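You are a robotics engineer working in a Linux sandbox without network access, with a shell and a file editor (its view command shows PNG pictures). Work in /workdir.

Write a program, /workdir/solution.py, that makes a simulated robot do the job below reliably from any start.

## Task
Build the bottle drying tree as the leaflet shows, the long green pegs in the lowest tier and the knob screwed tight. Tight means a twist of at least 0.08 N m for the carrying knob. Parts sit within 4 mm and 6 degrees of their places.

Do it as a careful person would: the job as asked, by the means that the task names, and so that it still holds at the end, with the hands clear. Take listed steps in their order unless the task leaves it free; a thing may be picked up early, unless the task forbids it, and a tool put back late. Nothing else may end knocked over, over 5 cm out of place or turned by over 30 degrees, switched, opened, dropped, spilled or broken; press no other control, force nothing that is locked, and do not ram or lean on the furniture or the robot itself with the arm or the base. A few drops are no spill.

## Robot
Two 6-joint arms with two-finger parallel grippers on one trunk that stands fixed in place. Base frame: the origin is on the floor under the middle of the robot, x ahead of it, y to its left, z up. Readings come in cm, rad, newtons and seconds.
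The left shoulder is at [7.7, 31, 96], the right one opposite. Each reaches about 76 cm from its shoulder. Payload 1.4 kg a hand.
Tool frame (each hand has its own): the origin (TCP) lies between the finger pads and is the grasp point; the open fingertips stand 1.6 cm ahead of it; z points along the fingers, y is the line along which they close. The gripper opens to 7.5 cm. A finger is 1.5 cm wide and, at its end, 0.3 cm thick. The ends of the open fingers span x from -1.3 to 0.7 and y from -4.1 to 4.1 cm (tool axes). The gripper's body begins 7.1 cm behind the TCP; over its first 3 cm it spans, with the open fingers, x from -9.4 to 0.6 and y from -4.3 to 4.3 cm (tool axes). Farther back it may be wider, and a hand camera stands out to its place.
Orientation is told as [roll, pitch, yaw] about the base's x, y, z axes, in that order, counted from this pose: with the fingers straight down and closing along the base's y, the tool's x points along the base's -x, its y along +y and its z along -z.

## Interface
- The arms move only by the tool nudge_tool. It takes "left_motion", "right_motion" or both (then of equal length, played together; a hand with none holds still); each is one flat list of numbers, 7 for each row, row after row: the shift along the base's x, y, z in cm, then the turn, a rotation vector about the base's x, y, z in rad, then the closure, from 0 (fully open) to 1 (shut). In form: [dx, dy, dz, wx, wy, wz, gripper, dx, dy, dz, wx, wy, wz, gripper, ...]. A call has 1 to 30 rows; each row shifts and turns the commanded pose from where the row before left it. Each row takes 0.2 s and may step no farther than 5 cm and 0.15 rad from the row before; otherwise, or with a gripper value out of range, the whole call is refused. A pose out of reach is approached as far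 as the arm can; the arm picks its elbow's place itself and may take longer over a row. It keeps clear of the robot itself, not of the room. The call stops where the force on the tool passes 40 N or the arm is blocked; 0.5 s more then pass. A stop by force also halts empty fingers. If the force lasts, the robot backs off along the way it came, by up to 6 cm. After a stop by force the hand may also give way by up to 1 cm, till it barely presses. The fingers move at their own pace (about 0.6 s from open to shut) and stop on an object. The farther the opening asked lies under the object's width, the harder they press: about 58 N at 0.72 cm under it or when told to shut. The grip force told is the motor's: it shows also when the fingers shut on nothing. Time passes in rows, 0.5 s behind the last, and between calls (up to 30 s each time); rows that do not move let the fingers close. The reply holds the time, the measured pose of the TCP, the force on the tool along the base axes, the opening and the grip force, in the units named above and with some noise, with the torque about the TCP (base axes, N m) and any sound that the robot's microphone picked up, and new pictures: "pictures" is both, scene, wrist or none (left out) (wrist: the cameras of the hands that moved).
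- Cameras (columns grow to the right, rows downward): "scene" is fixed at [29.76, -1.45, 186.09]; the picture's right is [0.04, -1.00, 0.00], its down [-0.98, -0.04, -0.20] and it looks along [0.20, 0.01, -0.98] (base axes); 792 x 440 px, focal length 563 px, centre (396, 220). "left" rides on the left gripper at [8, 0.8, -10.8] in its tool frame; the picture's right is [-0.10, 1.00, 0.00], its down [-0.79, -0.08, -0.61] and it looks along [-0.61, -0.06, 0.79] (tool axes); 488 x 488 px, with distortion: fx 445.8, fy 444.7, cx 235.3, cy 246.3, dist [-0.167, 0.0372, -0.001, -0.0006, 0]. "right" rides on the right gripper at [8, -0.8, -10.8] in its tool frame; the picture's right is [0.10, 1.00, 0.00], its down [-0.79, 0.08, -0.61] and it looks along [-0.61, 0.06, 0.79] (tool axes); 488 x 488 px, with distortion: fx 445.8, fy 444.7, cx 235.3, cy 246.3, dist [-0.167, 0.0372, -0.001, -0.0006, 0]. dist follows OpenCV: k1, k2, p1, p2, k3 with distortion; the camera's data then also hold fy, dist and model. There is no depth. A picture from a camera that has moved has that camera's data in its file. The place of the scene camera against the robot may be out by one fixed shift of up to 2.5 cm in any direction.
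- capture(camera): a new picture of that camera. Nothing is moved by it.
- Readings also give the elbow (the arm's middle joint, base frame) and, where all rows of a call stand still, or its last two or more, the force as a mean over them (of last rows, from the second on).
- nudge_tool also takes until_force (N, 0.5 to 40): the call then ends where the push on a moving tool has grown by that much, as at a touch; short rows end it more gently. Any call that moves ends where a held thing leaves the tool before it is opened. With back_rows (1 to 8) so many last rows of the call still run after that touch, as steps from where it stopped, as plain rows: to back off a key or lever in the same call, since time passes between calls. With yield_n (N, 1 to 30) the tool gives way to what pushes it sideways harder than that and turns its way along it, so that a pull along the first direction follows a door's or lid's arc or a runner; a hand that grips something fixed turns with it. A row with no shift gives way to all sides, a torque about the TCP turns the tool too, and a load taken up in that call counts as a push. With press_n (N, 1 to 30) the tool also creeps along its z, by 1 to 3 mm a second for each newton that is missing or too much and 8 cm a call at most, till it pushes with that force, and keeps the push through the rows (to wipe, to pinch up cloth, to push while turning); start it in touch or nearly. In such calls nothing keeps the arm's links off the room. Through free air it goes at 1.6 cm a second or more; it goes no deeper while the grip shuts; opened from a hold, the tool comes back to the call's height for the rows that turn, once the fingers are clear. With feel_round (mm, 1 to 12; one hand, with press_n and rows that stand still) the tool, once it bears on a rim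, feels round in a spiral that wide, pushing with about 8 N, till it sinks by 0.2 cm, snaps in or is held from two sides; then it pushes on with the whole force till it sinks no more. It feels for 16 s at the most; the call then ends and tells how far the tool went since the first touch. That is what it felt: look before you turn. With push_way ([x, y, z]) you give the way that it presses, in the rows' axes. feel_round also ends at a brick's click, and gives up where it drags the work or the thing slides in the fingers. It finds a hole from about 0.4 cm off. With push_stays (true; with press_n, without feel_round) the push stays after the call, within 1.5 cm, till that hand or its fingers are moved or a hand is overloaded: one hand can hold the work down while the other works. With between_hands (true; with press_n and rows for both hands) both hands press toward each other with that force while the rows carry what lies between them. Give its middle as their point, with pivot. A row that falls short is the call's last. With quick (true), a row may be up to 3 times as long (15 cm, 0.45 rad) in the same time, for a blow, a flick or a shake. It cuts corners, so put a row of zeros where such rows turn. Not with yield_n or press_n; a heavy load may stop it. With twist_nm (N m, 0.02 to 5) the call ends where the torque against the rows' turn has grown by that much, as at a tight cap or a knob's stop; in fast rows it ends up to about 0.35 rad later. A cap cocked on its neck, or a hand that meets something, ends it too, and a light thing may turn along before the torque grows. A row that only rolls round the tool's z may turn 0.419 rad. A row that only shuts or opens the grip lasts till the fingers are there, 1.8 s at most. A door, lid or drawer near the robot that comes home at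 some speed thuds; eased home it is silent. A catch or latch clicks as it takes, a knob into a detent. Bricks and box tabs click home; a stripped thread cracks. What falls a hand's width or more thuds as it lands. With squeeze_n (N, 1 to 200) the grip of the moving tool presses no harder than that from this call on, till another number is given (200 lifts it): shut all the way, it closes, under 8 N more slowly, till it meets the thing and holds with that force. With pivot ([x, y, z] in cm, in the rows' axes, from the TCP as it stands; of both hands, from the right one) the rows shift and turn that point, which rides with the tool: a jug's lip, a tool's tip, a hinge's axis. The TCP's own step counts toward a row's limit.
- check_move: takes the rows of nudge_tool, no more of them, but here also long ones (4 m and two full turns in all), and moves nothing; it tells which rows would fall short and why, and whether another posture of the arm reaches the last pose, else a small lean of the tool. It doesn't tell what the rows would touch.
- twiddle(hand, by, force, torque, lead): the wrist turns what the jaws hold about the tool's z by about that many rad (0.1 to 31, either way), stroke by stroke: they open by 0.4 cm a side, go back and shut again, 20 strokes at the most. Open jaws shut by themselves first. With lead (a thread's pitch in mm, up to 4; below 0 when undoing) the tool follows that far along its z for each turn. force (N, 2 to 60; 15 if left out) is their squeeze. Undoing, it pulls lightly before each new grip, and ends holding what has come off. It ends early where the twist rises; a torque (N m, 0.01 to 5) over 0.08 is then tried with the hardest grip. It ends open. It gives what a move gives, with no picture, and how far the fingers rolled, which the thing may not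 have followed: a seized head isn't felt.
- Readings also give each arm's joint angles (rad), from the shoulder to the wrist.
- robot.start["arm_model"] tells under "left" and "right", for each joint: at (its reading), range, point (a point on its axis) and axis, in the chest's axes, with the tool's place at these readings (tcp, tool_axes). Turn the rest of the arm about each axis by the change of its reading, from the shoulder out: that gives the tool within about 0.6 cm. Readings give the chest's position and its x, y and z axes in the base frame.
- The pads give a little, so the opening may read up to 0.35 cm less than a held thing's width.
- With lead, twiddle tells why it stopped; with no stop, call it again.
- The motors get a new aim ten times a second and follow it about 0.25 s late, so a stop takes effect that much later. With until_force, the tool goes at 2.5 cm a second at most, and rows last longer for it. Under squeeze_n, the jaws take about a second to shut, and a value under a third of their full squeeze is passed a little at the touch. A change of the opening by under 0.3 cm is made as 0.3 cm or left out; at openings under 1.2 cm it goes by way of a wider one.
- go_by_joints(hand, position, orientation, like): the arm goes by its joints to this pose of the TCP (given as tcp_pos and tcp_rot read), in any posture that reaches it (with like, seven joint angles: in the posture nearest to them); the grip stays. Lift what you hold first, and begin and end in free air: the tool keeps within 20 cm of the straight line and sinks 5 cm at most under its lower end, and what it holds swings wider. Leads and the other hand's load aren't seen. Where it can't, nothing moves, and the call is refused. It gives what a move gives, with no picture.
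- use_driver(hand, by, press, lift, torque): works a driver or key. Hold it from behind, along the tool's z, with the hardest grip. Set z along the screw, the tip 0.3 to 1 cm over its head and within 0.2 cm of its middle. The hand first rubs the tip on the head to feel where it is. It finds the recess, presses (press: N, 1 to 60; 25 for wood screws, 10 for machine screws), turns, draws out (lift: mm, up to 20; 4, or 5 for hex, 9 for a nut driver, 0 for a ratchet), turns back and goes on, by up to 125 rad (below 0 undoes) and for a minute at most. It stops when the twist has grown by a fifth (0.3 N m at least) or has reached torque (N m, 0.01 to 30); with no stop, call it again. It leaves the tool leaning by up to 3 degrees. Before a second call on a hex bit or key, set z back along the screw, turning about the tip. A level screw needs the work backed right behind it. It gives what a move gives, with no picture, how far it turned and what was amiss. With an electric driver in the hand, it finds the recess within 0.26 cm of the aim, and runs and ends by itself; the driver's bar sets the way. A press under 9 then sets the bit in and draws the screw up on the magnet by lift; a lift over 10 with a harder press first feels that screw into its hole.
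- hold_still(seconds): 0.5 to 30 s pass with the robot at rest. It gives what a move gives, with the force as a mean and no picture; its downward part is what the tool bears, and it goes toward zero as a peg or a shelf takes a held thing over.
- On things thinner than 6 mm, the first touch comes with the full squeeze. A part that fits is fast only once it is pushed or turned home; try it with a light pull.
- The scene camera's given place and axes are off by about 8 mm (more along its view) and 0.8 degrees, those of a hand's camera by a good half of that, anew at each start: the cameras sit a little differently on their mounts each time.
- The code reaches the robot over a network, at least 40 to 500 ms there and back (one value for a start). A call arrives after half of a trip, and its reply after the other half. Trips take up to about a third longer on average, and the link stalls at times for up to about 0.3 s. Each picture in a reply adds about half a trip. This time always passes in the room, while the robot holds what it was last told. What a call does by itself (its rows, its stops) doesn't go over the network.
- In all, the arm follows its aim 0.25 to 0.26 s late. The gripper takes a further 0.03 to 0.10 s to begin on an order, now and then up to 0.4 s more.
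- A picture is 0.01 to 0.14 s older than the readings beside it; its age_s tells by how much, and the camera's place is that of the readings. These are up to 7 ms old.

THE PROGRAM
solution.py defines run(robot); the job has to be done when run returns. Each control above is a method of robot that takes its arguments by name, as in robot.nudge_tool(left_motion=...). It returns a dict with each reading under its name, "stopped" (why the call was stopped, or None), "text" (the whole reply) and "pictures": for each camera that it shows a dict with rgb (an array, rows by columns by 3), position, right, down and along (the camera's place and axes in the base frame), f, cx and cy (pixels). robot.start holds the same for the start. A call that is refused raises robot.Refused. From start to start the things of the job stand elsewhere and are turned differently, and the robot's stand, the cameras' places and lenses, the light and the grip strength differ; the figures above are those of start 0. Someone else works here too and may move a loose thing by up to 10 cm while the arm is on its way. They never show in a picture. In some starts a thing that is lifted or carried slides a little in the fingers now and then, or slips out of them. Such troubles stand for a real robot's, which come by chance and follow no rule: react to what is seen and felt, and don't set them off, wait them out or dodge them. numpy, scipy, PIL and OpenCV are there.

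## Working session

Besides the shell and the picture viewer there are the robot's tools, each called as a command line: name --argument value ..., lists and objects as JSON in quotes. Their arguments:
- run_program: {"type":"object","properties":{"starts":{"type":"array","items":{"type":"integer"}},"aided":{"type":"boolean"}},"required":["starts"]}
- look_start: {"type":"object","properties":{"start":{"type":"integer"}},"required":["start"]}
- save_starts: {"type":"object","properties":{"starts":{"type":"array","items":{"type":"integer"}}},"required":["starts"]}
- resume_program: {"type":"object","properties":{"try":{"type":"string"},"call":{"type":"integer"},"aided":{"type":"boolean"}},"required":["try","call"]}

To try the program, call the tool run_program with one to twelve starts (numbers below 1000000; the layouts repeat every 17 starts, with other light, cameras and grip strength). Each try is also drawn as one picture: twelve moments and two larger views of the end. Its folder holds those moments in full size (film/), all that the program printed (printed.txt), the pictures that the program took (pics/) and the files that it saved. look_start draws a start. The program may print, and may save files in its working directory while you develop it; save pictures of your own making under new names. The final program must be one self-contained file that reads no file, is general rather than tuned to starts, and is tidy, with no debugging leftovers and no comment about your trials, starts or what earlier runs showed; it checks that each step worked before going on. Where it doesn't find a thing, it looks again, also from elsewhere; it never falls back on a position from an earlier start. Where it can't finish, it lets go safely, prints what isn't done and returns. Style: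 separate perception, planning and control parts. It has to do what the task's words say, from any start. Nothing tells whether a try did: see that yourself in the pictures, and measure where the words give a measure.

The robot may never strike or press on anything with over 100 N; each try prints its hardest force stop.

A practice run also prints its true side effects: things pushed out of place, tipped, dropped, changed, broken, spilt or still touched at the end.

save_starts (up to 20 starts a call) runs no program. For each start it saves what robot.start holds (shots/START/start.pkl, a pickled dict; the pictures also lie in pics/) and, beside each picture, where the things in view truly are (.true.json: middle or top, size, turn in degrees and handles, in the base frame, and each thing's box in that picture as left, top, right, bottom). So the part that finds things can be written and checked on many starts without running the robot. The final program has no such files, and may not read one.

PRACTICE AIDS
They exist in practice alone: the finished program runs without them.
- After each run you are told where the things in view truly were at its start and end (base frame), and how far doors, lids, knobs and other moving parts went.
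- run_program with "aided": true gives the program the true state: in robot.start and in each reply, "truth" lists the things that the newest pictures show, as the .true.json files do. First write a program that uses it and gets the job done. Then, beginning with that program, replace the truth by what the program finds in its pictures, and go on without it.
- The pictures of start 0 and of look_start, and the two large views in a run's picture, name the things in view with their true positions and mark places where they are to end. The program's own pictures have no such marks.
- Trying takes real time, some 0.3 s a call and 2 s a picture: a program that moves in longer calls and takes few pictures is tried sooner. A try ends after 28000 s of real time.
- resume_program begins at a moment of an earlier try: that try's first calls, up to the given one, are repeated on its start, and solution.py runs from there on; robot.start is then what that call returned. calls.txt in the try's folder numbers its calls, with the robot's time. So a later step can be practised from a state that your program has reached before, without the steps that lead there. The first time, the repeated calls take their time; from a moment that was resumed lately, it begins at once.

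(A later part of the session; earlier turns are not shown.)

```bash
cd /workdir && cat src/a_geometry.py src/b_parts.py
```

```text
import collections
import contextlib

import cv2
import numpy as np
from scipy.sparse.csgraph import dijkstra
from scipy.spatial.transform import Rotation

# =============================================================================
# Geometry (lengths in cm, angles in rad, poses as 4 x 4 matrices)
# =============================================================================

EX, EY, EZ = np.eye(3)
QUARTER = np.pi / 2


def unit(v):
    v = np.asarray(v, float)
    return v / np.maximum(np.linalg.norm(v, axis=-1, keepdims=True), 1e-12)


def cross(a, b):
    a, b = np.asarray(a), np.asarray(b)
    return np.stack([a[..., 1] * b[..., 2] - a[..., 2] * b[..., 1],
                     a[..., 2] * b[..., 0] - a[..., 0] * b[..., 2],
                     a[..., 0] * b[..., 1] - a[..., 1] * b[..., 0]], -1)


def skew(v):
    return np.array([[0.0, -v[2], v[1]], [v[2], 0.0, -v[0]], [-v[1], v[0], 0.0]])


def rot(vector):
    """Rotation matrix of a rotation vector."""
    return cv2.Rodrigues(np.asarray(vector, float).reshape(3, 1))[0]


def rotvec(matrix):
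    return Rotation.from_matrix(matrix).as_rotvec()


def pose(rotation=np.eye(3), place=(0.0, 0.0, 0.0)):
    out = np.eye(4)
    out[:3, :3], out[:3, 3] = rotation, place
    return out


def turns(axis, angles):
    """Rotation matrices about one of the base axes."""
    angles = np.asarray(angles, float)
    i, j = (axis + 1) % 3, (axis + 2) % 3
    out = np.zeros(angles.shape + (3, 3))
    out[..., axis, axis] = 1
    out[..., i, i] = out[..., j, j] = np.cos(angles)
    out[..., j, i], out[..., i, j] = np.sin(angles), -np.sin(angles)
    return out


def poses(rotations, places):
    out = np.zeros(np.broadcast_shapes(np.shape(rotations)[:-2], np.shape(places)[:-1]) + (4, 4))
    out[..., :3, :3], out[..., :3, 3], out[..., 3, 3] = rotations, places, 1
    return out


def shift(*vector):
    return pose(place=np.ravel(vector))


def spin(vector):
    return pose(rot(vector))


def inv(frame):
    return pose(frame[:3, :3].T, -frame[:3, :3].T @ frame[:3, 3])


def carry(frame, points):
    return np.asarray(points, float) @ frame[:3, :3].T + frame[:3, 3]


def stepped(frame, step):
    """The frame shifted by step[:3] and turned about its origin by step[3:], in its parent's axes."""
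    return pose(rot(step[3:]) @ frame[:3, :3], frame[:3, 3] + step[:3])


def gap(target, frame):
    """The step that takes frame to target."""
    return np.r_[target[:3, 3] - frame[:3, 3], rotvec(target[:3, :3] @ frame[:3, :3].T)]


def lever(arm):
    """Turns a step about one point into the same step about a point that lies `arm` from it."""
    out = np.eye(6)
    out[:3, 3:] = -skew(arm)
    return out


def both(rotation):
    """Turns the shift and the turn of a step alike."""
    return np.kron(np.eye(2), rotation)


def orthonormal(matrix):
    u, _, vt = np.linalg.svd(matrix)
    return u @ vt


def aligning(a, b):
    """The least rotation that turns direction a into direction b."""
    axis = cross(a, b)
    return rot(unit(axis) * np.arctan2(np.linalg.norm(axis), np.dot(a, b)))


def wrap(angle, period=2 * np.pi):
    return (angle + period / 2) % period - period / 2


def heading(frame):
    return float(np.arctan2(frame[1, 0] - frame[0, 1], frame[0, 0] + frame[1, 1]))


def upright(x, y, z, yaw):
    return pose(rot(EZ * yaw), (x, y, z))


def spins(period, count):
    """Poses evenly turned about z."""
    return poses(turns(2, np.arange(count) * period / count), np.zeros(3))


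# =============================================================================
# Shapes: solids for hiding and clearance, edges for the cameras
# =============================================================================

class Solids:
    """Boxes, and cylinders along their own z. A bore below zero marks a box."""

    def __init__(self, frames=(), halves=(), bores=()):
        self.frames = np.reshape(frames, (-1, 4, 4))
        self.halves = np.reshape(halves, (-1, 3))
        self.bores = np.reshape(bores, -1)

    def __add__(self, other):
        return Solids(np.r_[self.frames, other.frames], np.r_[self.halves, other.halves], np.r_[self.bores, other.bores])

    def moved(self, frame):
        return Solids(frame @ self.frames, self.halves, self.bores)

    def grown(self, margin):
        return Solids(self.frames, self.halves + margin, self.bores)

    def clearance(self, centres, radii, enough=4.0):
        """The gap between each ball and the nearest solid, counted up to `enough`."""
        points = centres.reshape(-1, 3)
        radii = np.broadcast_to(radii, centres.shape[:-1]).ravel()
        gaps = np.full(len(points), float(enough))
        lows, highs = (points - (radii + enough)[:, None]).T.copy(), (points + (radii + enough)[:, None]).T.copy()
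        for frame, half, bore in zip(self.frames, self.halves, self.bores):
            span = np.abs(frame[:3, :3]) @ half
            near = np.flatnonzero(lows[2] < frame[2, 3] + span[2])
            for k in range(3):
                near = near[(lows[k, near] < frame[k, 3] + span[k]) & (highs[k, near] > frame[k, 3] - span[k])]
            local = (points[near] - frame[:3, 3]) @ frame[:3, :3]
            over = np.abs(local) - half
            if bore >= 0:
                radial = np.hypot(local[:, 0], local[:, 1])
                over = np.c_[np.maximum(radial - half[0], bore - radial if bore else -np.inf), over[:, 2]]
            distance = np.linalg.norm(np.maximum(over, 0), axis=1) + np.minimum(over.max(1), 0)
            gaps[near] = np.minimum(gaps[near], distance - radii[near])
        return gaps.reshape(centres.shape[:-1])

    def hide(self, points, eye, slack=0.04):
        """For each point, whether a solid lies between it and the eye."""
        axes, origins = self.frames[:, :3, :3], self.frames[:, None, :3, 3]
        start = (points - origins) @ axes
        ray = (eye - points) @ axes
        ray = np.where(np.abs(ray) < 1e-9, 1e-9, ray)
        half = self.halves[:, None] - slack
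        near, far = (-half - start) / ray, (half - start) / ray
        enter = np.maximum(np.minimum(near, far).max(2), 0)
        leave = np.minimum(np.maximum(near, far).min(2), 1)
        a, b, c = ((u[..., :2] * v[..., :2]).sum(2) for u, v in ((ray, ray), (start, ray), (start, start)))
        root = np.sqrt(np.maximum(b * b - a * (c - half[..., 0] ** 2), 0))
        bore = self.bores[:, None]
        enter = np.where(bore >= 0, np.maximum(enter, (-b - root) / a), enter)
        leave = np.where(bore >= 0, np.minimum(leave, (-b + root) / a), leave)
        widest = np.maximum(*(a * t * t + 2 * b * t + c for t in (enter, leave)))
        return ((enter < leave) & ((bore <= 0) | (widest > (bore + slack) ** 2))).any(0)


def block(middle, half, rotation=np.eye(3)):
    return Solids(pose(rotation, middle), half, -1.0)


def rod(a, b, radius, bore=0.0):
    a, b = np.array(a, float), np.array(b, float)
    axis = unit(b - a)
    return Solids(pose(aligning(EZ, axis * (1 if axis[2] >= 0 else -1)), (a + b) / 2),
                  (radius, radius, np.linalg.norm(b - a) / 2), bore)


class Shape:
    """A part in its own frame, standing on z = 0."""

    def __init__(self, colour, girth, spacing=0.35):
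        self.colour, self.girth, self.spacing = colour, girth, spacing
        self.solids = Solids()
        self.points, self.tangents, self.core = np.zeros((3, 0, 3))
        self.flanks = []

    def _edge(self, points, tangents):
        self.points = np.r_[self.points, points]
        self.tangents = np.r_[self.tangents, np.broadcast_to(tangents, points.shape)]

    def _along(self, a, b):
        count = max(2, round(np.linalg.norm(b - a) / self.spacing))
        return a + ((np.arange(count) + 0.5) / count)[:, None] * (b - a)

    def bar(self, a, b):
        self._edge(self._along(a, b), unit(b - a))

    def ring(self, centre, radius, axis=EZ):
        count = int(np.clip(2 * np.pi * radius / self.spacing, 14, 110))
        angles = np.arange(count) * 2 * np.pi / count
        spokes = np.c_[np.cos(angles), np.sin(angles), np.zeros(count)] @ aligning(EZ, axis).T
        self._edge(centre + radius * spokes, cross(axis, spokes))

    def flank(self, a, b, radius):
        self.flanks.append((a, b, radius))
        self.core = np.r_[self.core, self._along(a, b)[1::2]]

    def square(self, frame, half_x, half_y, low, high=None):
        """The edges of a rectangle at one height, or of the block between two heights."""
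        corners = np.array([[1, 1], [-1, 1], [-1, -1], [1, -1]]) * [half_x, half_y]
        for here, there in zip(corners, np.roll(corners, 1, 0)):
            for z in (low,) if high is None else (low, high):
                self.bar(*carry(frame, [[*here, z], [*there, z]]))
            if high is not None:
                self.bar(*carry(frame, [[*here, low], [*here, high]]))

    def outline(self, eye):
        """Points on the edges, and the edges' directions, as seen from the eye."""
        points, tangents = [self.points], [self.tangents]
        for a, b, radius in self.flanks:
            axis = unit(b - a)
            toward = eye - a - axis * np.dot(eye - a, axis)
            lean = radius / max(np.linalg.norm(toward), radius)
            for sign in (1, -1):
                out = radius * (lean * unit(toward) + sign * np.sqrt(1 - lean * lean) * cross(axis, unit(toward)))
                points.append(self._along(a, b) + out)
                tangents.append(np.broadcast_to(axis, points[-1].shape))
        return np.vstack(points), np.vstack(tangents)


# =============================================================================
# The parts of the kit
# =============================================================================

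DISH_RADIUS, DISH_RIM, DISH_FLOOR, DISH_BOSS = 12.2, 2.83, 0.72, 3.5
COLUMN_RADIUS, COLUMN_HEIGHT = 1.9, 7.5
PLUG_HALF, PLUG_HEIGHT, PLUG_CHAMFER = 1.0, 2.0, 0.24
STUD_RADIUS, STUD_HEIGHT = 0.54, 1.4
SOCKET_TILT, SOCKET_MOUTH, SOCKET_DEPTH = np.radians(40), (4.29, 0.0, 3.59), 2.4
SOCKET_OUTER, SOCKET_INNER = 0.95, 0.615
PEG_RADIUS, PEG_LENGTHS = 0.6, {"green": 13.0, "white": 9.5}
RACK_HALF, RACK_HEIGHT, RACK_FLOOR = (7.0, 4.6), 3.2, 0.8
KNOB_RADIUS, KNOB_HEIGHT, KNOB_CHAMFER, KNOB_STEM, KNOB_STEM_RADIUS = 2.17, 3.4, 0.3, 1.6, 1.2

MOUTHS = [spin(EZ * k * QUARTER) @ pose(rot(EY * SOCKET_TILT), SOCKET_MOUTH) for k in range(4)]


def add_plug(shape, frame):
    shoulder, top = PLUG_HEIGHT - PLUG_CHAMFER, PLUG_HALF - PLUG_CHAMFER
    shape.solids += block(EZ * shoulder / 2, (PLUG_HALF, PLUG_HALF, shoulder / 2)).moved(frame)
    shape.solids += block(EZ * PLUG_HEIGHT / 2, (top, top, PLUG_HEIGHT / 2)).moved(frame)
    shape.square(frame, PLUG_HALF, PLUG_HALF, 0.0, shoulder)
    shape.square(frame, top, top, PLUG_HEIGHT)
    return shape


def add_stud(shape, frame):
    foot, top = carry(frame, [0 * EZ, STUD_HEIGHT * EZ])
    shape.solids += rod(foot, top, STUD_RADIUS)
    shape.flank(foot, top, STUD_RADIUS)
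    shape.ring(top, STUD_RADIUS)
    shape.ring(foot, STUD_RADIUS)
    return shape


def dish_shape():
    shape = Shape("red", 2 * DISH_RADIUS)
    shape.solids += rod(0 * EZ, DISH_FLOOR * EZ, 11.65) + rod(DISH_FLOOR * EZ, 1.8 * EZ, 11.75, 11.4)
    shape.solids += rod(1.8 * EZ, DISH_RIM * EZ, 12.05, 11.8) + rod(0 * EZ, DISH_BOSS * EZ, 2.065)
    for height, radius in ((DISH_RIM, DISH_RADIUS), (DISH_RIM, 11.84), (DISH_FLOOR, 11.256), (0.0, 11.65),
                           (DISH_FLOOR, 3.4), (1.8, 2.065), (DISH_BOSS, 2.065)):
        shape.ring(height * EZ, radius)
    shape.flank(1.8 * EZ, DISH_BOSS * EZ, 2.065)
    shape.core = turns(2, np.arange(24) * np.pi / 12) @ [11.0, 0.0, 2.0]
    return shape


def tier_shape():
    shape = Shape("red", 8.0)
    shape.solids += rod(0 * EZ, COLUMN_HEIGHT * EZ, COLUMN_RADIUS)
    shape.flank(0 * EZ, COLUMN_HEIGHT * EZ, COLUMN_RADIUS)
    for height in (0.0, COLUMN_HEIGHT):
        shape.ring(height * EZ, COLUMN_RADIUS)
    for mouth in MOUTHS:
        end, axis = mouth[:3, 3], mouth[:3, 2]
        shape.solids += rod(end - 3.7 * axis, end, SOCKET_OUTER)
        shape.flank(end - 3.4 * axis, end - 0.1 * axis, SOCKET_OUTER)
        shape.ring(end, SOCKET_OUTER, axis)
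        shape.ring(end, SOCKET_INNER, axis)
    return shape


def peg_shape(colour):
    shape, length = Shape(colour, 2 * PEG_RADIUS, 0.25), PEG_LENGTHS[colour]
    shape.solids += rod(0.1 * EZ, (length - 0.1) * EZ, PEG_RADIUS)
    shape.flank(0.15 * EZ, (length - 0.15) * EZ, PEG_RADIUS)
    for height in (0.07, length - 0.07):
        shape.ring(height * EZ, PEG_RADIUS - 0.03)
    return shape


def rack_shape():
    shape = Shape("wood", 2 * RACK_HALF[1])
    shape.solids += block(EZ * RACK_HEIGHT / 2, (*RACK_HALF, RACK_HEIGHT / 2))
    shape.square(np.eye(4), *RACK_HALF, 0.0, RACK_HEIGHT)
    shape.core = np.array([(x, y, RACK_HEIGHT) for x in (-6.3, -2.3, 2.3, 6.3) for y in (-4.0, 0.0, 4.0)])
    return shape


def knob_shape():
    shape = Shape("black", 2 * KNOB_RADIUS, 0.25)
    low, high, face = KNOB_STEM + KNOB_CHAMFER, KNOB_HEIGHT - KNOB_CHAMFER, KNOB_RADIUS - KNOB_CHAMFER - 0.03
    shape.solids += rod(0 * EZ, KNOB_STEM * EZ, KNOB_STEM_RADIUS) + rod(low * EZ, high * EZ, KNOB_RADIUS)
    shape.solids += rod(KNOB_STEM * EZ, KNOB_HEIGHT * EZ, face)
    shape.flank(0 * EZ, KNOB_STEM * EZ, KNOB_STEM_RADIUS)
    shape.flank(low * EZ, high * EZ, KNOB_RADIUS)
    for height, radius in ((0.0, KNOB_STEM_RADIUS), (KNOB_STEM, face), (low, KNOB_RADIUS), (high, KNOB_RADIUS),
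                           (KNOB_HEIGHT, face)):
        shape.ring(height * EZ, radius)
    return shape


DISH_SEAT = shift(EZ * DISH_BOSS)
TIER_SEAT = upright(0.0, 0.0, COLUMN_HEIGHT, np.pi / 4)
PEG_SEATS = [mouth @ shift(-EZ * SOCKET_DEPTH) for mouth in MOUTHS]
RACK_SEATS = [shift(x, y, RACK_FLOOR) for x in (-4.6, 0.0, 4.6) for y in (-2.4, 2.4)]
SHAPES = {"bare dish": dish_shape(), "dish": add_plug(dish_shape(), DISH_SEAT),
          "bare tier": tier_shape(), "tier": add_plug(tier_shape(), TIER_SEAT),
          "top tier": add_stud(tier_shape(), TIER_SEAT),
          "plug": add_plug(Shape("red", 2.0, 0.2), np.eye(4)), "stud": add_stud(Shape("red", 1.0, 0.2), np.eye(4)),
          "peg": peg_shape("green"), "green": peg_shape("green"), "white": peg_shape("white"),
          "rack": rack_shape(), "knob": knob_shape()}
```

```bash
cd /workdir && cat src/c_arm.py src/d_world.py
```

```text
# =============================================================================
# The arm's kinematics
# =============================================================================

SIDES = ("left", "right")
REAL_JOINTS = [0, 1, 3, 4, 5, 6]
FINGERS_DOWN = np.diag([-1.0, 1.0, -1.0])
SHOULDER_OUT, UPPER_ARM, FOREARM, WRIST_DROP = 2.0, 26.4, np.array([24.5, 0.0, 6.0]), 7.4
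TCP_FROM_WRIST = np.array([4.4, 0.0, 16.63])
FULL_OPENING = 7.5


class Chain:
    """One arm as its maker describes it. All methods also take stacks of postures."""

    def __init__(self, start, side):
        model = start["arm_model"][side]
        first, second = np.array(model["point"][:2])
        self.root = np.array(start["chest position"]) + [first[0], first[1], second[2]]
        self.sense = np.sign(model["axis"][0][2])
        self.low, self.high = np.array(model["range"])[REAL_JOINTS].T

    def links(self, q):
        """The frames of the six links; the last is the tool's."""
        q = np.moveaxis(np.asarray(q, float), -1, 0)
        turret = turns(2, self.sense * q[0])
        upper = turret @ turns(1, q[1])
        fore = turret @ turns(1, q[1] + q[2] - QUARTER)
        bracket = turret @ turns(1, q[1] + q[2] + q[3] - np.pi)
        swivel = bracket @ turns(0, -self.sense * (q[4] - QUARTER))
        tool = swivel @ turns(2, -self.sense * q[5]) @ FINGERS_DOWN
        shoulder = self.root + turret[..., 0] * SHOULDER_OUT
        elbow = shoulder + upper[..., 2] * UPPER_ARM
        knuckle = elbow + fore @ FOREARM
        wrist = knuckle - bracket[..., 2] * WRIST_DROP
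        return [poses(turret, self.root), poses(upper, shoulder), poses(fore, elbow), poses(bracket, knuckle),
                poses(swivel, wrist), poses(tool, wrist + tool @ TCP_FROM_WRIST)]

    def tool(self, q):
        return self.links(q)[5]

    def axes(self, q):
        """Points on the joints' axes, their directions, and the link frames, for one posture."""
        links = self.links(q)
        points = np.array([links[k][:3, 3] for k in (0, 1, 2, 3, 4, 4)])
        across = links[0][:3, 1]
        return points, np.array([self.sense * EZ, across, across, across, -self.sense * links[3][:3, 0],
                                 self.sense * links[5][:3, 2]]), links

    def jacobian(self, q):
        points, axes, links = self.axes(q)
        return np.vstack([cross(axes, links[5][:3, 3] - points).T, axes.T])

    def gravity(self, q):
        """The torque in N m that the arm's weight puts on each joint."""
        points, axes, links = self.axes(q)
        centres = np.array([points[0], points[1:3].mean(0), points[2:4].mean(0), points[3:5].mean(0), points[4],
                            carry(links[5], (-4.0, 0.0, -9.0))])
        weights = np.array([0.0, 1.3, 0.9, 0.45, 0.35, 0.75])[:, None] * [0.0, 0.0, -0.0981]
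        return np.array([cross(centres[k:] - points[k], weights[k:]).sum(0) @ axes[k] for k in range(6)])

    def solve(self, tool):
        """The posture for a tool pose; one that is out of reach comes out with a straight elbow."""
        wrist = tool[..., :3, 3] - tool[..., :3, :3] @ TCP_FROM_WRIST - self.root
        azimuth = np.arctan2(wrist[..., 1], wrist[..., 0])
        m = turns(2, -azimuth) @ tool[..., :3, :3] @ FINGERS_DOWN
        pitch = np.arctan2(m[..., 0, 2], m[..., 2, 2])
        lean, roll = -np.arcsin(np.clip(m[..., 1, 2], -1, 1)), np.arctan2(m[..., 1, 0], m[..., 1, 1])
        out = np.hypot(wrist[..., 0], wrist[..., 1]) - SHOULDER_OUT + WRIST_DROP * np.sin(pitch)
        up = wrist[..., 2] + WRIST_DROP * np.cos(pitch)
        length = np.linalg.norm(FOREARM)
        bend = np.arccos(np.clip((out ** 2 + up ** 2 - UPPER_ARM ** 2 - length ** 2) / (2 * UPPER_ARM * length), -1, 1))
        shoulder = np.arctan2(out, up) - np.arctan2(length * np.sin(bend), UPPER_ARM + length * np.cos(bend))
        elbow = bend + np.arctan2(FOREARM[2], FOREARM[0])
        return np.stack([self.sense * azimuth, shoulder, elbow, wrap(pitch + np.pi - shoulder - elbow),
                         QUARTER - self.sense * lean, -self.sense * roll], -1)


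def finger_balls():
    """Balls (x, y, z, radius) that fill the finger on the tool's +y side, its pad lying in y = 0."""
    balls = []
    for z, back, thickness in ((1.4, -0.9, 0.4), (0.5, -1.7, 0.55), (-0.5, -2.8, 0.8), (-1.6, -4.0, 1.25),
                               (-2.8, -5.4, 1.8), (-4.2, -7.6, 2.4), (-5.6, -9.4, 2.7)):
        radius = thickness / 2
        count = int(np.ceil((0.6 - back - thickness) / max(0.9, 1.2 * radius))) + 1
        balls += [(x, radius, z, radius) for x in np.linspace(0.6 - radius, back + radius, count)]
    return np.array(balls)


def ball_row(a, b, radius, count):
    return np.c_[np.linspace(a, b, count), np.full(count, radius)]


FINGER_BALLS = finger_balls()
PALM_BALLS = np.vstack([ball_row((x, -2.9, -7.2), (x, 2.9, -7.2), 1.7, 4) for x in (-8.0, -5.6, -3.2, -0.8)]
                       + [ball_row((-4.4, 0, -10.5), (-4.4, 0, -18.0), 3.1, 4),
                          ball_row((-1.0, 0, -12.3), (6.8, 0, -12.3), 0.9, 7)])
LINK_BALLS = {1: ball_row((0, 0, 8.0), (0, 0, UPPER_ARM), 4.2, 5),
              2: np.r_[ball_row((3.0, 0, 5.0), FOREARM, 3.8, 6)],
              3: ball_row((4.5, 0, -WRIST_DROP), (8.0, 0, -WRIST_DROP), 3.4, 2)}
FINGER_SOLIDS = (block((-0.35, 0.25, 0.6), (1.1, 0.35, 1.1)) + block((-1.1, 0.55, -1.0), (1.8, 0.65, 1.0))
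                 + block((-2.4, 1.0, -3.0), (3.1, 1.1, 1.1)) + block((-4.4, 1.35, -5.4), (5.1, 1.45, 1.4)))
PALM_SOLIDS = (block((-4.4, 0, -7.2), (5.1, 4.4, 1.7)) + rod((-4.4, 0, -8.5), (-4.4, 0, -20.0), 3.1)
               + block((3.0, 0, -12.6), (4.6, 0.9, 0.6)))
LINK_SOLIDS = {1: rod((0, 0, -4.0), (0, 0, UPPER_ARM + 4), 4.2), 2: rod((0, 0, 5.0), FOREARM + 3.5 * EX, 3.8),
               3: rod((3.0, 0, -WRIST_DROP), (10.0, 0, -WRIST_DROP), 3.4)}
MIRROR = spin(EX * np.pi) @ np.diag([1.0, 1.0, -1.0, 1.0])


# =============================================================================
# Perception 1: what is known of the world, kept by a Kalman filter
# =============================================================================

TABLE_HEIGHT, UNKNOWN_FROM = 74.0, 70.0


def spread_of(across, height, tilt, yaw):
    """The variances of a pose in its parent's axes."""
    return np.diag(np.square([across, across, height, tilt, tilt, yaw]))


class Body:
    """A rigid thing whose pose is known, up to some error, relative to its parent."""

    def __init__(self, world, kind, parent, local, spread):
        self.world, self.kind = world, kind
        self.slot = world.enrol(self, 6)
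        self.attach(parent, local, spread)

    @property
    def shape(self):
        return SHAPES[self.kind]

    def attach(self, parent, local, spread):
        self.parent, self.local, self.seat = parent, local, None
        cov = self.world.cov
        cov[self.slot], cov[:, self.slot] = 0.0, 0.0
        cov[self.slot, self.slot] = spread

    def settle(self, parent, seat, spread, height=0.0):
        """Takes the body to sit in a seat of its parent, with variances given in the seat's axes."""
        axes = both(seat[:3, :3])
        self.attach(parent, seat @ shift(EZ * height), axes @ spread @ axes.T)
        self.seat = seat

    def misfit(self):
        """How far the body lies from its seat: shift and turn, in the seat's axes."""
        return gap(inv(self.seat) @ self.local, np.eye(4))

    def lose(self):
        """Gives up where the body is; its last pose stays as a hint."""
        self.attach(None, self.pose(), 0.0)

    @property
    def placed(self):
        return self is self.world.table or isinstance(self.parent, Arm) or (self.parent is not None and self.parent.placed)

    @contextlib.contextmanager
    def supposed(self, local):
        """Lets the body stand elsewhere for a while, to try how that would be."""
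        true, self.local = self.local, local
        try:
            yield
        finally:
            self.local = true

    def loosen(self, spread, pivot=(0.0, 0.0, 0.0)):
        """Allows for an unseen move about a point of the body."""
        arm = lever(-self.local[:3, :3] @ pivot)
        self.world.cov[self.slot, self.slot] += arm @ spread @ arm.T

    def correct(self, step):
        self.local = stepped(self.local, step)

    def pose(self):
        return self.local if self.parent is None else self.parent.pose() @ self.local

    def sensitivity(self):
        """How the pose in the base frame follows from the errors that the filter keeps."""
        out, axes = np.zeros((6, len(self.world.cov))), np.eye(3)
        if self.parent is not None:
            axes = self.parent.pose()[:3, :3]
            out = lever(axes @ self.local[:3, 3]) @ self.parent.sensitivity()
        out[:, self.slot] = both(axes)
        return out

    def rests_on(self, other):
        return self is other or (isinstance(self.parent, Body) and self.parent.rests_on(other))

    def solids(self):
        return self.shape.solids.moved(self.pose())


class Arm:
    """An arm as it truly is: its readings, and the errors that set the links off from them."""

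    OFFSET, DRIFT, LASH, FLEX, BASE = slice(0, 6), slice(6, 12), slice(12, 18), slice(18, 21), slice(21, 27)
    DRIFT_SIZE = np.array([1.5, 2.0, 2.5, 3.0, 3.0, 3.0]) * 1e-3
    DRIFT_RANGE = 0.8

    def __init__(self, world, start, side):
        self.world, self.side, self.chain = world, side, Chain(start, side)
        self.slot = world.enrol(self, 27)
        self.errors = np.zeros(27)
        self.errors[self.FLEX] = [0.001, 0.0015, 0.003]
        sigmas = np.r_[0.02, 0.02, 0.02, 0.07, 0.03, 0.04, self.DRIFT_SIZE, np.full(6, 1e-3), 1e-3, 1.5e-3, 2e-3,
                       2.0, 2.0, 2.0, 0.005, 0.005, 0.002]
        world.cov[self.slot, self.slot] = np.diag(sigmas ** 2)
        self.reading, self.drive, self.opening = None, np.zeros(6), FULL_OPENING
        self.take(start)
        self.mount = inv(self.chain.tool(self.reading)) @ camera_pose(start["pictures"][side])
        self.camera = Body(world, "camera", self, self.mount, spread_of(0.4, 0.5, 0.008, 0.008))
        world.fuse(self.sensitivity(), np.diag([1.5 ** -2] * 3 + [0.0] * 3), np.zeros(6))

    def take(self, reply):
        """Takes in new readings; the finely told place of the tool sharpens the rounded joint angles."""
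        q = np.array(reply[self.side + "_joint angles"], float)[REAL_JOINTS]
        told = pose(Rotation.from_euler("xyz", reply[self.side + "_tcp_rot"]).as_matrix() @ FINGERS_DOWN,
                    reply[self.side + "_tcp_pos"])
        weights = np.array([0.04] * 3 + [0.7] * 3)
        rows = weights[:, None] * self.chain.jacobian(q)
        q += np.linalg.solve(rows.T @ rows + np.eye(6), rows.T @ (weights * gap(told, self.chain.tool(q))))
        self.opening = reply[self.side + "_grip_width"]
        self._moved_to(q)

    def take_camera(self, picture):
        """Takes in the readings that the place of the hand's camera stands for."""
        self._moved_to(self.chain.solve(camera_pose(picture) @ inv(self.mount)))

    def _moved_to(self, q):
        if self.reading is not None and np.linalg.norm(q - self.reading) > 0.003:
            self._fade(np.exp(-np.linalg.norm(q - self.reading) / self.DRIFT_RANGE))
        self.reading, self.terms = q, self.error_terms(q, self.drive)

    def _fade(self, kept):
        index = np.arange(self.slot.start, self.slot.stop)[self.DRIFT]
        cov = self.world.cov
        self.errors[self.DRIFT] *= kept
        cov[index] *= kept
        cov[:, index] *= kept
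        cov[index, index] += (1 - kept ** 2) * self.DRIFT_SIZE ** 2

    def error_terms(self, q, drive):
        return np.c_[np.eye(6), np.eye(6), np.diag(drive), np.diag(self.chain.gravity(q))[:, 1:4]]

    def correct(self, step):
        self.errors += step

    def base(self):
        return stepped(shift(self.chain.root), self.errors[self.BASE]) @ shift(-self.chain.root)

    def posture(self):
        return self.reading + self.terms @ self.errors[:21]

    def reading_for(self, posture, drive):
        return posture - self.error_terms(posture, drive) @ self.errors[:21]

    def solve(self, tool):
        return self.chain.solve(inv(self.base()) @ tool)

    def tool(self, posture):
        return self.base() @ self.chain.tool(posture)

    def pose(self):
        return self.tool(self.posture())

    def jacobian(self, posture):
        return both(self.base()[:3, :3]) @ self.chain.jacobian(posture)

    def sensitivity(self):
        out = np.zeros((6, len(self.world.cov)))
        out[:, self.slot] = np.c_[self.jacobian(self.posture()) @ self.terms,
                                  lever(self.pose()[:3, 3] - self.chain.root)]
        return out

    def hand_solids(self, opening):
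        finger = FINGER_SOLIDS.moved(shift(EY * opening / 2))
        return finger + finger.moved(MIRROR) + PALM_SOLIDS

    def solids(self, with_camera=True):
        links = self.base() @ np.array(self.chain.links(self.posture()))
        solids = self.hand_solids(self.opening).moved(links[5])
        for link, shape in LINK_SOLIDS.items():
            solids += shape.moved(links[link])
        return solids + block(-1.5 * EZ, (1.4, 1.4, 1.4)).moved(self.camera.pose()) if with_camera else solids


def camera_pose(picture):
    return pose(orthonormal(np.c_[picture["right"], picture["down"], picture["along"]]), picture["position"])


class World:
    """The arms, the cameras and the parts, with one covariance for all their errors."""

    def __init__(self, start):
        self.members, self.cov, self.kit = [], np.zeros((0, 0)), []
        self.arms = {side: Arm(self, start, side) for side in SIDES}
        self.scene_camera = Body(self, "camera", None, camera_pose(start["pictures"]["scene"]),
                                 spread_of(1.5, 1.8, 0.012, 0.012))
        self.table = Body(self, "table", None, shift(EZ * TABLE_HEIGHT), spread_of(0.0, 0.7, 0.0005, 0.0))
        self.dish = self.add("bare dish")
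        for kind in ("rack", "rack", "bare tier", "bare tier", "bare tier", "knob"):
            part = self.add(kind)
            for hole in RACK_SEATS if kind == "rack" else ():
                self.add("peg").settle(part, hole, spread_of(0.04, 0.02, 0.01, 0.0))

    def enrol(self, member, size):
        self.members.append(member)
        self.cov = np.pad(self.cov, (0, size))
        return slice(len(self.cov) - size, len(self.cov))

    def add(self, kind):
        self.kit.append(Body(self, kind, None, np.eye(4), 0.0))
        return self.kit[-1]

    @property
    def parts(self):
        """The parts whose places are known."""
        return [part for part in self.kit if part.placed]

    def lost(self):
        return [part for part in self.kit if part.parent is None]

    def of_kind(self, *kinds):
        return [part for part in self.parts if part.kind in kinds]

    def on(self, holder):
        return [part for part in self.kit if part.parent is holder]

    def seated_on(self, holder):
        return [part for part in self.on(holder) if part.seat is not None]

    def tree(self, holder=None):
        """The dish and what is seated on it, each part after its holder."""
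        holder = holder or self.dish
        return [holder] + [each for part in self.seated_on(holder) for each in self.tree(part)]

    def under(self, part):
        """What a part rests on, from the table up."""
        return self.under(part.parent) + [part.parent] if part.parent in self.kit else []

    def held_by(self, arm):
        return next(iter(self.on(arm)), None)

    def furniture(self):
        """The table, the robot's trunk, and the room that other things may take: beyond the kit, or where it isn't known."""
        beyond = max([part.local[0, 3] for part in self.on(self.table)], default=UNKNOWN_FROM) + 8.0
        solids = block((70.0, 0.0, -2.0), (45.0, 110.0, 2.0)) + block((-8.0, 0.0, 0.0), (20.0, 24.0, 19.0))
        solids += block((max(beyond, UNKNOWN_FROM) + 20.0, 0.0, 0.0), (20.0, 110.0, 28.0))
        if any(part.kind in ("bare tier", "peg") for part in self.kit):
            solids += block((68.0, 0.0, 7.0), (36.0, 60.0, 7.0))
        return solids.moved(self.table.pose())

    def solids(self, without=()):
        return sum((part.solids() for part in self.parts if part not in without), Solids())

    def relation(self, frame, body):
        """The body's pose in another's frame, how it follows from the filter's errors, and its variances."""
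        here, there = frame.pose(), body.pose()
        rows = both(here[:3, :3].T) @ (body.sensitivity() - lever(there[:3, 3] - here[:3, 3]) @ frame.sensitivity())
        return inv(here) @ there, rows, rows @ self.cov @ rows.T

    def fuse(self, rows, information, pull):
        """Takes in a measurement of rows @ errors, given as its information and information times value."""
        shared = self.cov @ rows.T
        gain = shared @ np.linalg.inv(np.eye(len(rows)) + information @ rows @ shared)
        step = gain @ pull
        self.cov -= gain @ information @ shared.T
        self.cov = (self.cov + self.cov.T) / 2
        for member in self.members:
            member.correct(step[member.slot])
```

```bash
cd /workdir && cat src/e_vision.py src/f_stock.py
```

```text
# =============================================================================
# Perception 2: finding and measuring parts in a picture
# =============================================================================

def ramp(value, low, high):
    return np.clip((value - low) / (high - low), 0, 1).astype(np.float32)


class View:
    """One picture, freed of distortion."""

    BORDER = 24

    def __init__(self, picture):
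        rgb, self.focal = np.asarray(picture["rgb"], np.uint8), picture["f"]
        self.centre = np.array([picture["cx"], picture["cy"]]) - 0.5
        self.valid = np.ones(rgb.shape[:2], np.float32)
        if "dist" in picture:
            lens = np.array([[self.focal, 0, self.centre[0]], [0, picture["fy"], self.centre[1]], [0, 0, 1]])
            self.centre = self.centre + self.BORDER
            ideal = np.array([[self.focal, 0, self.centre[0]], [0, self.focal, self.centre[1]], [0, 0, 1]])
            size = (rgb.shape[1] + 2 * self.BORDER, rgb.shape[0] + 2 * self.BORDER)
            maps = cv2.initUndistortRectifyMap(lens, np.array(picture["dist"], float), None, ideal, size, cv2.CV_32F)
            self.valid = cv2.remap(self.valid, *maps, cv2.INTER_NEAREST)
            rgb = cv2.remap(rgb, *maps, cv2.INTER_CUBIC, borderMode=cv2.BORDER_REPLICATE)
        self.valid = cv2.erode(self.valid, np.ones((5, 5)), borderValue=0)
        self.rgb = rgb
        self.smooth = cv2.GaussianBlur(rgb.astype(np.float32), (0, 0), 0.7)
        self.slopes = [cv2.Sobel(self.smooth, cv2.CV_32F, *order) / 8 for order in ((1, 0), (0, 1))]
        self._colours, self._ridges = {}, None

    def project(self, points):
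        return self.focal * points[..., :2] / np.maximum(points[..., 2:], 0.5) + self.centre

    def flow(self, points, origin):
        """How the pictures of points move (n x 2 x 6) with a step of their body about its origin."""
        rays = np.concatenate([np.broadcast_to(np.eye(2), (len(points), 2, 2)),
                               -points[:, :2, None] / points[:, 2:, None]], 2) * self.focal / points[:, 2:, None]
        return np.concatenate([rays, cross((points - origin)[:, None], rays)], 2)

    @staticmethod
    def sample(image, pixels):
        grid = np.asarray(pixels, np.float32).reshape(len(pixels), -1, 2)
        return cv2.remap(image, grid, None, cv2.INTER_LINEAR).reshape(pixels.shape[:-1] + image.shape[2:])

    def shows(self, points):
        return (points[:, 2] > 2.0) & (self.sample(self.valid, self.project(points)) > 0.99)

    def colour(self, name):
        """How much each pixel has the named colour, from 0 to 1."""
        if not self._colours:
            r, g, b = np.moveaxis(self.smooth, 2, 0)
            top = self.smooth.max(2) + 6
            red, pale = (r - np.maximum(g, b)) / top, ramp(self.smooth.min(2) / top, 0.55, 0.72)
            around = cv2.medianBlur(cv2.resize(self.rgb.max(2), None, fx=0.125, fy=0.125), 21)
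            light = top / np.maximum(cv2.resize(around, top.shape[::-1]) + 6.0, 0.7 * np.percentile(top[::4, ::4], 70))
            self._colours = {"red": ramp(red, 0.3, 0.5),
                             "green": ramp((g - (r + 2 * b) / 3) / top, 0.13, 0.25) * ramp((g - r) / top, 0.0, 0.08),
                             "wood": ramp((r - b) / top, 0.2, 0.33) * ramp(red, 0.42, 0.32) * ramp(red, 0.06, 0.14),
                             "black": ramp(light, 0.72, 0.55) * ramp(red, 0.3, 0.15) * ramp(g - b, 22, 12),
                             "white": pale * ramp(light, 0.5, 1.3)}
        return self._colours[name]

    def ridges(self, blur):
        """For eight directions, how much of an edge lies across that direction near each pixel."""
        if self._ridges is None:
            dx, dy = self.slopes
            xx, xy, yy = ((u * v).sum(2) for u, v in ((dx, dx), (dx, dy), (dy, dy)))
            doubled = np.arange(8) * np.pi / 4
            self._ridges = [np.maximum((xx - yy) * np.cos(a) + 2 * xy * np.sin(a), 0).astype(np.float32) / (xx + yy + 20)
                            for a in doubled.tolist()]
        size = 2 * int(blur / 2) + 1
        return np.array([cv2.blur(cv2.dilate(ridge, np.ones((size, size))), (size + 2, size + 2))
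                         for ridge in self._ridges])

    def edges(self, pixels, normals, sigma):
        """For each pixel, the distance along its normal to the likeliest edge, and that edge's strength."""
        steps = np.arange(-np.ceil(2.5 * sigma), np.ceil(2.5 * sigma) + 0.1, 0.5)
        slope = 0
        for aside in (-1.2, 0.0, 1.2):
            line = (pixels + aside * normals[:, ::-1] * [1, -1])[:, None] + steps[:, None] * normals[:, None]
            slope = slope + sum(self.sample(self.slopes[k], line) * normals[:, k, None, None] for k in (0, 1)) / 3
        size = np.linalg.norm(slope, axis=2)
        inner = size[:, 1:-1]
        peak = (inner >= size[:, :-2]) & (inner > size[:, 2:]) & (inner > 2.0)
        merit = peak * np.minimum(inner, 14) * np.exp(-0.5 * (steps[1:-1] / sigma) ** 2)
        row, best = np.arange(len(pixels)), merit.argmax(1) + 1
        before, at, after = size[row, best - 1], size[row, best], size[row, best + 1]
        fine = 0.25 * np.clip((before - after) / np.minimum(before - 2 * at + after, -1e-6), -1, 1)
        return steps[best] + fine, at * (merit.max(1) > 0)


class Outline:
    """The edges of a shape that a view would show at a pose (in the camera's frame)."""

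    def __init__(self, view, shape, frame, blockers):
        eye = inv(frame)[:3, 3]
        points, tangents = shape.outline(eye)
        facing = ~shape.solids.hide(points, eye)
        self.view, self.whole = view, max(facing.sum(), 1)
        keep = facing & self._clear(carry(frame, points), blockers)
        self.points, self.tangents = points[keep], tangents[keep]
        self.core = shape.core[self._clear(carry(frame, shape.core), blockers)] if len(shape.core) else shape.core

    def _clear(self, points, blockers):
        return self.view.shows(points) & ~blockers.hide(points, np.zeros(3), -0.03)

    def at(self, frame):
        """Pixels, normals, and the pixels' flow with a step of the shape."""
        points = carry(frame, self.points)
        pixels = self.view.project(points)
        along = unit(self.view.project(points + 0.01 * self.tangents @ frame[:3, :3].T) - pixels)
        return pixels, along[:, ::-1] * [1, -1], self.view.flow(points, frame[:3, 3])

    def agreement(self, frame):
        """The share of the outline that lies on edges of the picture."""
        if not len(self.points):
            return 0.0
        offsets, strengths = self.view.edges(*self.at(frame)[:2], 1.0)
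        return float(np.mean(np.minimum(strengths / 4, 1) * ramp(np.abs(offsets), 1.4, 0.6)))

    def tint(self, frame, colour):
        if not len(self.core):
            return 1.0
        return float(self.view.sample(self.view.colour(colour), self.view.project(carry(frame, self.core))).mean())


class Fit:
    """A shape fitted to a view, beginning from an expected pose and that pose's variances."""

    FEWEST_POINTS = 16

    def __init__(self, view, shape, expected, spread, blockers):
        self.view, self.shape, self.expected, self.blockers = view, shape, expected, blockers
        self.spread = spread + spread_of(0.02, 0.02, 0.001, 0.001)
        self.frame, self.quality, self.tint, self.surprise = expected, 0.0, 0.0, 0.0
        self.outline = Outline(view, shape, expected, blockers)
        self.share = len(self.outline.points) / self.outline.whole
        if len(self.outline.points) < self.FEWEST_POINTS:
            self.share = 0.0
            return
        results = [self._refine(frame) for frame in self._search()]
        _, self.quality, self.tint, self.surprise, self.frame, self.outline = max(results, key=lambda result: result[0])

    @property
    def sound(self):
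        return self.share > 0.15 and self.quality > 0.45 and self.tint > 0.3 and self.surprise < 40

    def _search(self):
        """Poses to start from: the expected one, and the best of ever closer random draws."""
        pixels, normals, flow = self.outline.at(self.expected)
        root = np.linalg.cholesky(self.spread)
        doubt = np.sqrt(np.mean(np.sum(np.einsum("ni,nij->nj", normals, flow @ root) ** 2, 1)))
        if doubt < 1.0:
            return [self.expected]
        thin = slice(None, None, len(pixels) // 220 + 1)
        pixels, normals, flow = pixels[thin], normals[thin], flow[thin] @ root
        bins = np.round(np.arctan2(normals[:, 1], normals[:, 0]) * 8 / np.pi).astype(int) % 8
        core = carry(self.expected, self.outline.core)
        core_pixels, core_flow = self.view.project(core), self.view.flow(core, self.expected[:3, 3]) @ root
        limit = np.array(self.view.valid.shape[::-1]) - 1
        random, best, scale = np.random.default_rng(0), np.zeros((1, 6)), 1.4
        while scale * doubt > 0.7:
            draws = np.r_[best, best[random.integers(len(best), size=1500)] + scale * random.normal(size=(1500, 6))]
            u, v = np.moveaxis(np.clip(pixels + np.tensordot(draws, flow, (1, 2)) + 0.5, 0, limit).astype(int), 2, 0)
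            merit = self.view.ridges(scale * doubt / 3)[bins, v, u].mean(1) - 0.004 * (draws ** 2).sum(1)
            if len(core):
                merit += 0.5 * self.view.sample(self.view.colour(self.shape.colour),
                                                core_pixels + np.tensordot(draws, core_flow, (1, 2))).mean(1)
            best, scale = draws[np.argsort(-merit)[:12]], 0.4 * scale
        return [self.expected] + [stepped(self.expected, root @ draw) for draw in best[:7:6]]

    def _normal_equations(self, outline, frame, sigma):
        pixels, normals, flow = outline.at(frame)
        offsets, strengths = self.view.edges(pixels, normals, sigma)
        return np.einsum("ni,nij->nj", normals, flow), offsets, np.minimum(strengths / 8, 1)

    def _refine(self, frame):
        prior, outline = np.linalg.inv(self.spread), self.outline
        for sigma in (3.0, 2.2, 1.6, 1.2, 1.0, 1.0):
            if sigma in (3.0, 1.6):
                outline = Outline(self.view, self.shape, frame, self.blockers)
            if len(outline.points) < self.FEWEST_POINTS:
                return -np.inf, 0.0, 0.0, 0.0, frame, outline
            rows, offsets, strengths = self._normal_equations(outline, frame, sigma)
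            step, home = np.zeros(6), gap(self.expected, frame)
            for _ in range(3):
                weights = strengths / (sigma ** 2 + (offsets - rows @ step) ** 2 / 0.36)
                step = np.linalg.solve(rows.T @ (rows * weights[:, None]) + prior,
                                       rows.T @ (weights * offsets) + prior @ home)
            frame = stepped(frame, step)
        away = gap(frame, self.expected)
        quality, tint, surprise = outline.agreement(frame), outline.tint(frame, self.shape.colour), away @ prior @ away
        return quality + 0.3 * tint - 0.003 * surprise, quality, tint, surprise, frame, outline

    def measurement(self):
        """What the picture tells of the step from the expected pose: information, and information times value."""
        rows, offsets, strengths = self._normal_equations(self.outline, self.frame, 1.0)
        weights = strengths / (1 + offsets ** 2 / 0.36)
        information = rows.T @ (rows * weights[:, None])
        pull = information @ gap(self.frame, self.expected) + rows.T @ (weights * offsets)
        middle = carry(self.frame, self.outline.points).mean(0)
        pixel, sight = np.linalg.norm(middle) / self.view.focal, unit(middle)
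        blurred = 0.35 * pixel / self.shape.girth
        extent = max(self.shape.girth, np.ptp(self.outline.points, axis=0).max())
        floor = np.eye(6) * np.repeat([(0.3 * pixel) ** 2, (0.7 * pixel / extent) ** 2], 3)
        floor[:3, :3] += np.outer(sight, sight) * (blurred * np.linalg.norm(middle)) ** 2
        arm = lever(self.frame[:3, 3] - middle)
        softened = np.linalg.inv(np.eye(6) + information @ (arm @ floor @ arm.T + 0.01 * self.spread))
        return softened @ information, softened @ pull


class PlanView:
    """A view laid onto a level plane, to find things of known shape that stand anywhere on the table."""

    CELL, CORNER, SIZE = 0.4, np.array([18.0, -70.0]), (210, 350)

    def __init__(self, view, camera, height, blockers):
        """`camera` and `blockers` are given in the table's frame."""
        self.view, self.camera, self.height = view, camera, height
        cells = np.moveaxis(np.indices(self.SIZE), 0, -1) * self.CELL + self.CORNER
        self.points = np.concatenate([cells, np.full(self.SIZE + (1,), height)], 2)
        self.within = (np.hypot(cells[..., 0], np.maximum(np.abs(cells[..., 1]) - 30, 0)) < 92) & (np.abs(cells[..., 1]) < 64)
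        local = carry(inv(camera), self.points)
        self.pixels = view.project(local)
        self.known = view.sample(view.valid, self.pixels) * (local[..., 2] > 2)
        coarse = self.points[1::2, 1::2]
        hidden = np.array([blockers.hide(self._on_table(row), camera[:3, 3], -0.5) for row in coarse], np.float32)
        self.known *= 1 - cv2.resize(hidden, self.SIZE[::-1], interpolation=cv2.INTER_NEAREST)

    def _on_table(self, points):
        eye = self.camera[:3, 3]
        return eye + (points - eye) * eye[2] / (eye[2] - self.height)

    def matches(self, shape, stances, most=8):
        """The likeliest places of the shape in one of the given stances: (overlap, pose), the best first."""
        colour = (self.view.sample(self.view.colour(shape.colour), self.pixels) * self.known).astype(np.float32)
        extent = max(np.abs(carry(stance, shape.outline(50 * EZ)[0])[:, :2]).max() for stance in stances)
        half, play = int((extent + 3) / self.CELL), int((2 + extent / 4) / self.CELL)
        heat = cv2.GaussianBlur(colour, (0, 0), 0.4 * extent / self.CELL)
        tops = (heat == cv2.dilate(heat, np.ones((play, play)))) & (heat > 0.15) & self.within
        peaks = cv2.connectedComponentsWithStats(tops.astype(np.uint8))[3][1:, ::-1].astype(int)
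        border = half + play
        colour, known = np.pad(colour, border), np.pad(self.known.astype(np.float32), border)
        grid = np.moveaxis(np.indices((2 * half + 1,) * 2), 0, -1).reshape(-1, 2) - half
        found = []
        for i, j in sorted(peaks.tolist(), key=lambda peak: -heat[tuple(peak)])[:most]:
            seed, window = self.points[i, j], np.s_[i:i + 2 * border + 1, j:j + 2 * border + 1]
            rays = self._on_table(seed + np.c_[grid * self.CELL, np.zeros(len(grid))])
            best = (0.0, None)
            for stance in stances:
                frame = shift(seed[0], seed[1], 0.0) @ stance
                mask = shape.solids.moved(frame).hide(rays, self.camera[:3, 3]).reshape(2 * half + 1, -1).astype(np.float32)
                near = cv2.dilate(mask, np.ones((13, 13)))
                inside, shown, around = (cv2.matchTemplate(image[window], pattern, cv2.TM_CCORR)
                                         for image, pattern in ((colour, mask), (known, mask), (colour, near)))
                overlap = inside / (np.maximum(shown, 0.6 * mask.sum()) + around - inside + 1)
                spot = np.unravel_index(overlap.argmax(), overlap.shape)
                if overlap[spot] > best[0]:
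                    best = float(overlap[spot]), shift(*(np.array(spot) - play) * self.CELL, 0.0) @ frame
            if best[1] is not None:
                found.append(best)
        return sorted(found, key=lambda match: -match[0])


class Sight:
    """A picture with the camera that took it. It is good until something moves."""

    def __init__(self, world, camera, picture):
        self.world, self.camera, self.view = world, camera, View(picture)
        self.fits = {}

    def blockers(self, frame, without=()):
        """Everything that may hide a part, in the given frame."""
        solids = self.world.solids(without)
        for arm in self.world.arms.values():
            solids += arm.solids(with_camera=arm.camera is not self.camera)
        return solids.moved(inv(frame))

    def fit(self, part, spread=None):
        expected, _, usual = self.world.relation(self.camera, part)
        return Fit(self.view, part.shape, expected, usual if spread is None else spread,
                   self.blockers(self.camera.pose(), [part]))

    def measure(self, part, spread=None):
        """Fits the part and, if it is seen where it may be, takes that in. Tells whether it was."""
        fit = self.fits[part] = self.fit(part, spread)
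        if fit.sound:
            self.world.fuse(self.world.relation(self.camera, part)[1], *fit.measurement())
        return fit.sound

    def misses(self, part):
        """Whether the part should have been in plain view, but was not found there."""
        return self.fits[part].share > 0.45 and not self.fits[part].sound

    def find_turn(self, angles):
        """Of some turns of the tree about its upright, takes the one at which its lowest tier and pegs fit best."""
        dish = self.world.dish
        parts = [part for part in self.world.tree() if part.kind == "green" or part.parent is dish]

        def merit(angle):
            with dish.supposed(dish.local @ spin(EZ * angle)):
                fits = [self.fit(part) for part in parts]
            return np.average([0.0] + [fit.quality * fit.tint - 0.01 * fit.surprise for fit in fits],
                              weights=[0.1] + [fit.share for fit in fits])

        dish.loosen(spread_of(0.0, 0.0, 0.0, 0.05))
        angle = 0.0 if merit(0.0) > 0.6 else max(angles, key=merit)
        dish.local = dish.local @ spin(EZ * angle)
        for part in parts:
            self.measure(part)

    def agreements(self, part, kind, places):
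        """How well a detail of the given kind would lie on the picture's edges at places on a measured part."""
        frames = self.fits[part].frame @ np.array(places)
        blockers = self.blockers(self.camera.pose(), [part]) + part.shape.solids.moved(self.fits[part].frame @ shift(-0.1 * EZ))
        outlines = [Outline(self.view, SHAPES[kind], frame, blockers) for frame in frames]
        return np.array([outline.agreement(frame) * len(outline.points) / outline.whole
                         for outline, frame in zip(outlines, frames)])

    def search(self, shape, stances):
        """Where on the table the picture shows such a shape, beside the known parts: (sureness, pose), the surest first."""
        table = self.world.table.pose()
        camera, blockers = inv(table) @ self.camera.pose(), self.blockers(table)
        height = np.mean(carry(stances[0], shape.core)[:, 2])
        spread, found = self._found_spread(len(stances) > 1), []
        for overlap, frame in PlanView(self.view, camera, height, blockers).matches(shape, stances):
            if overlap > 0.5:
                fit = Fit(self.view, shape, inv(camera) @ frame, spread, blockers.moved(inv(camera)))
                if fit.quality > 0.5 and overlap + fit.quality > 1.25:
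                    found.append((overlap + fit.quality, frame))
        return sorted(found, key=lambda match: -match[0])

    def adopt(self, part, frame, turning):
        """Takes a part to stand where a search has found it."""
        part.attach(self.world.table, frame, spread_of(4.0, 0.01, 0.002, 0.5 if turning else 0.001))
        self.measure(part, self._found_spread(turning))

    def _found_spread(self, turning):
        axes = both(self.camera.pose()[:3, :3].T)
        return axes @ spread_of(0.6, 1.0, 0.015, 0.15 if turning else 0.001) @ axes.T


# =============================================================================
# Perception 3: taking stock of the kit
# =============================================================================

STANCES = {"bare dish": spins(0, 1), "dish": spins(0, 1), "rack": spins(np.pi, 15), "knob": spins(0, 1),
           "bare tier": spins(QUARTER, 6), "tier": spins(QUARTER, 6), "top tier": spins(QUARTER, 6)}
PLUG_TURNS = np.arange(30) * QUARTER / 30


class Stock:
    """Finds the parts, and gathers from close views what tells them apart."""

    def __init__(self, world):
        self.world, self.evidence = world, {}

    def check(self, sight):
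        """Measures what stands on the table, and gives up the places of things that are no longer there."""
        for part in sorted(self.world.on(self.world.table), key=lambda part: -part.shape.girth):
            sight.measure(part)
            if sight.misses(part):
                part.lose()

    def gather(self, sight):
        """Searches a picture for the parts whose places are not known."""
        world = self.world
        for part in world.lost():
            if part.kind == "dish" and not world.on(part):
                part.kind = "bare dish"
                del self.evidence[part]
            stances, last = STANCES.get(part.kind), part.local
            found = sight.search(part.shape, stances) if stances is not None else []
            if not found:
                continue
            frame = found[0][1]
            if part.kind == "dish" or (part.kind == "rack" and abs(wrap(heading(frame) - heading(last))) > QUARTER):
                frame = frame @ spin(EZ * (heading(last) if part.kind == "dish" else np.pi))
            sight.adopt(part, frame, len(stances) > 1)
            if part.kind == "dish":
                sight.find_turn(np.arange(-7, 8) * QUARTER / 15)

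    def note(self, sight):
        """Adds up the signs of the plug's turn on the dish, of plug or stud on a tier, and of the pegs' colours."""
        for part, fit in sight.fits.items():
            weight = min(1.0, 30 / np.linalg.norm(fit.frame[:3, 3])) ** 2
            if fit.sound and part.kind == "bare dish":
                self._add(part, weight * sight.agreements(part, "plug", [DISH_SEAT @ spin(EZ * a) for a in PLUG_TURNS]))
            elif fit.sound and part.kind == "bare tier":
                self._add(part, weight * np.r_[[sight.agreements(part, kind, [TIER_SEAT])[0] for kind in ("stud", "plug")]])
            elif fit.sound and part.kind == "knob":
                self._add(part, weight)
            elif fit.sound and part.kind == "rack":
                for peg in self.world.on(part):
                    points = carry(fit.frame @ peg.local, SHAPES["green"].core[6:])
                    if sight.view.shows(points).all():
                        green = sight.view.sample(sight.view.colour("green"), sight.view.project(points)).mean()
                        self._add(peg, np.array([green, 1.0]))

    def _add(self, part, signs):
        self.evidence[part] = self.evidence.get(part, 0) + signs

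    def unclear(self):
        """The things on the table that still need a close look."""
        unseen = [part for part in self.world.of_kind("bare dish", "bare tier", "peg", "knob") if part not in self.evidence]
        return [part for part in self.world.on(self.world.table) if any(each.rests_on(part) for each in unseen)]

    def conclude(self):
        world, evidence = self.world, self.evidence
        for dish in world.of_kind("bare dish"):
            dish.kind, dish.local = "dish", dish.local @ spin(EZ * wrap(PLUG_TURNS[evidence[dish].argmax()], QUARTER))
            dish.loosen(spread_of(0.0, 0.0, 0.0, 0.05))
        tiers = sorted(world.of_kind("bare tier"), key=lambda tier: evidence[tier][0] / (evidence[tier].sum() + 1e-9))
        for tier, kind in zip(tiers, ("tier", "tier", "top tier")):
            tier.kind = kind
        pegs = sorted(world.of_kind("peg"), key=lambda peg: -evidence[peg][0] / evidence[peg][1])
        for rank, peg in enumerate(pegs):
            peg.kind = "green" if rank < 4 else "white"
```

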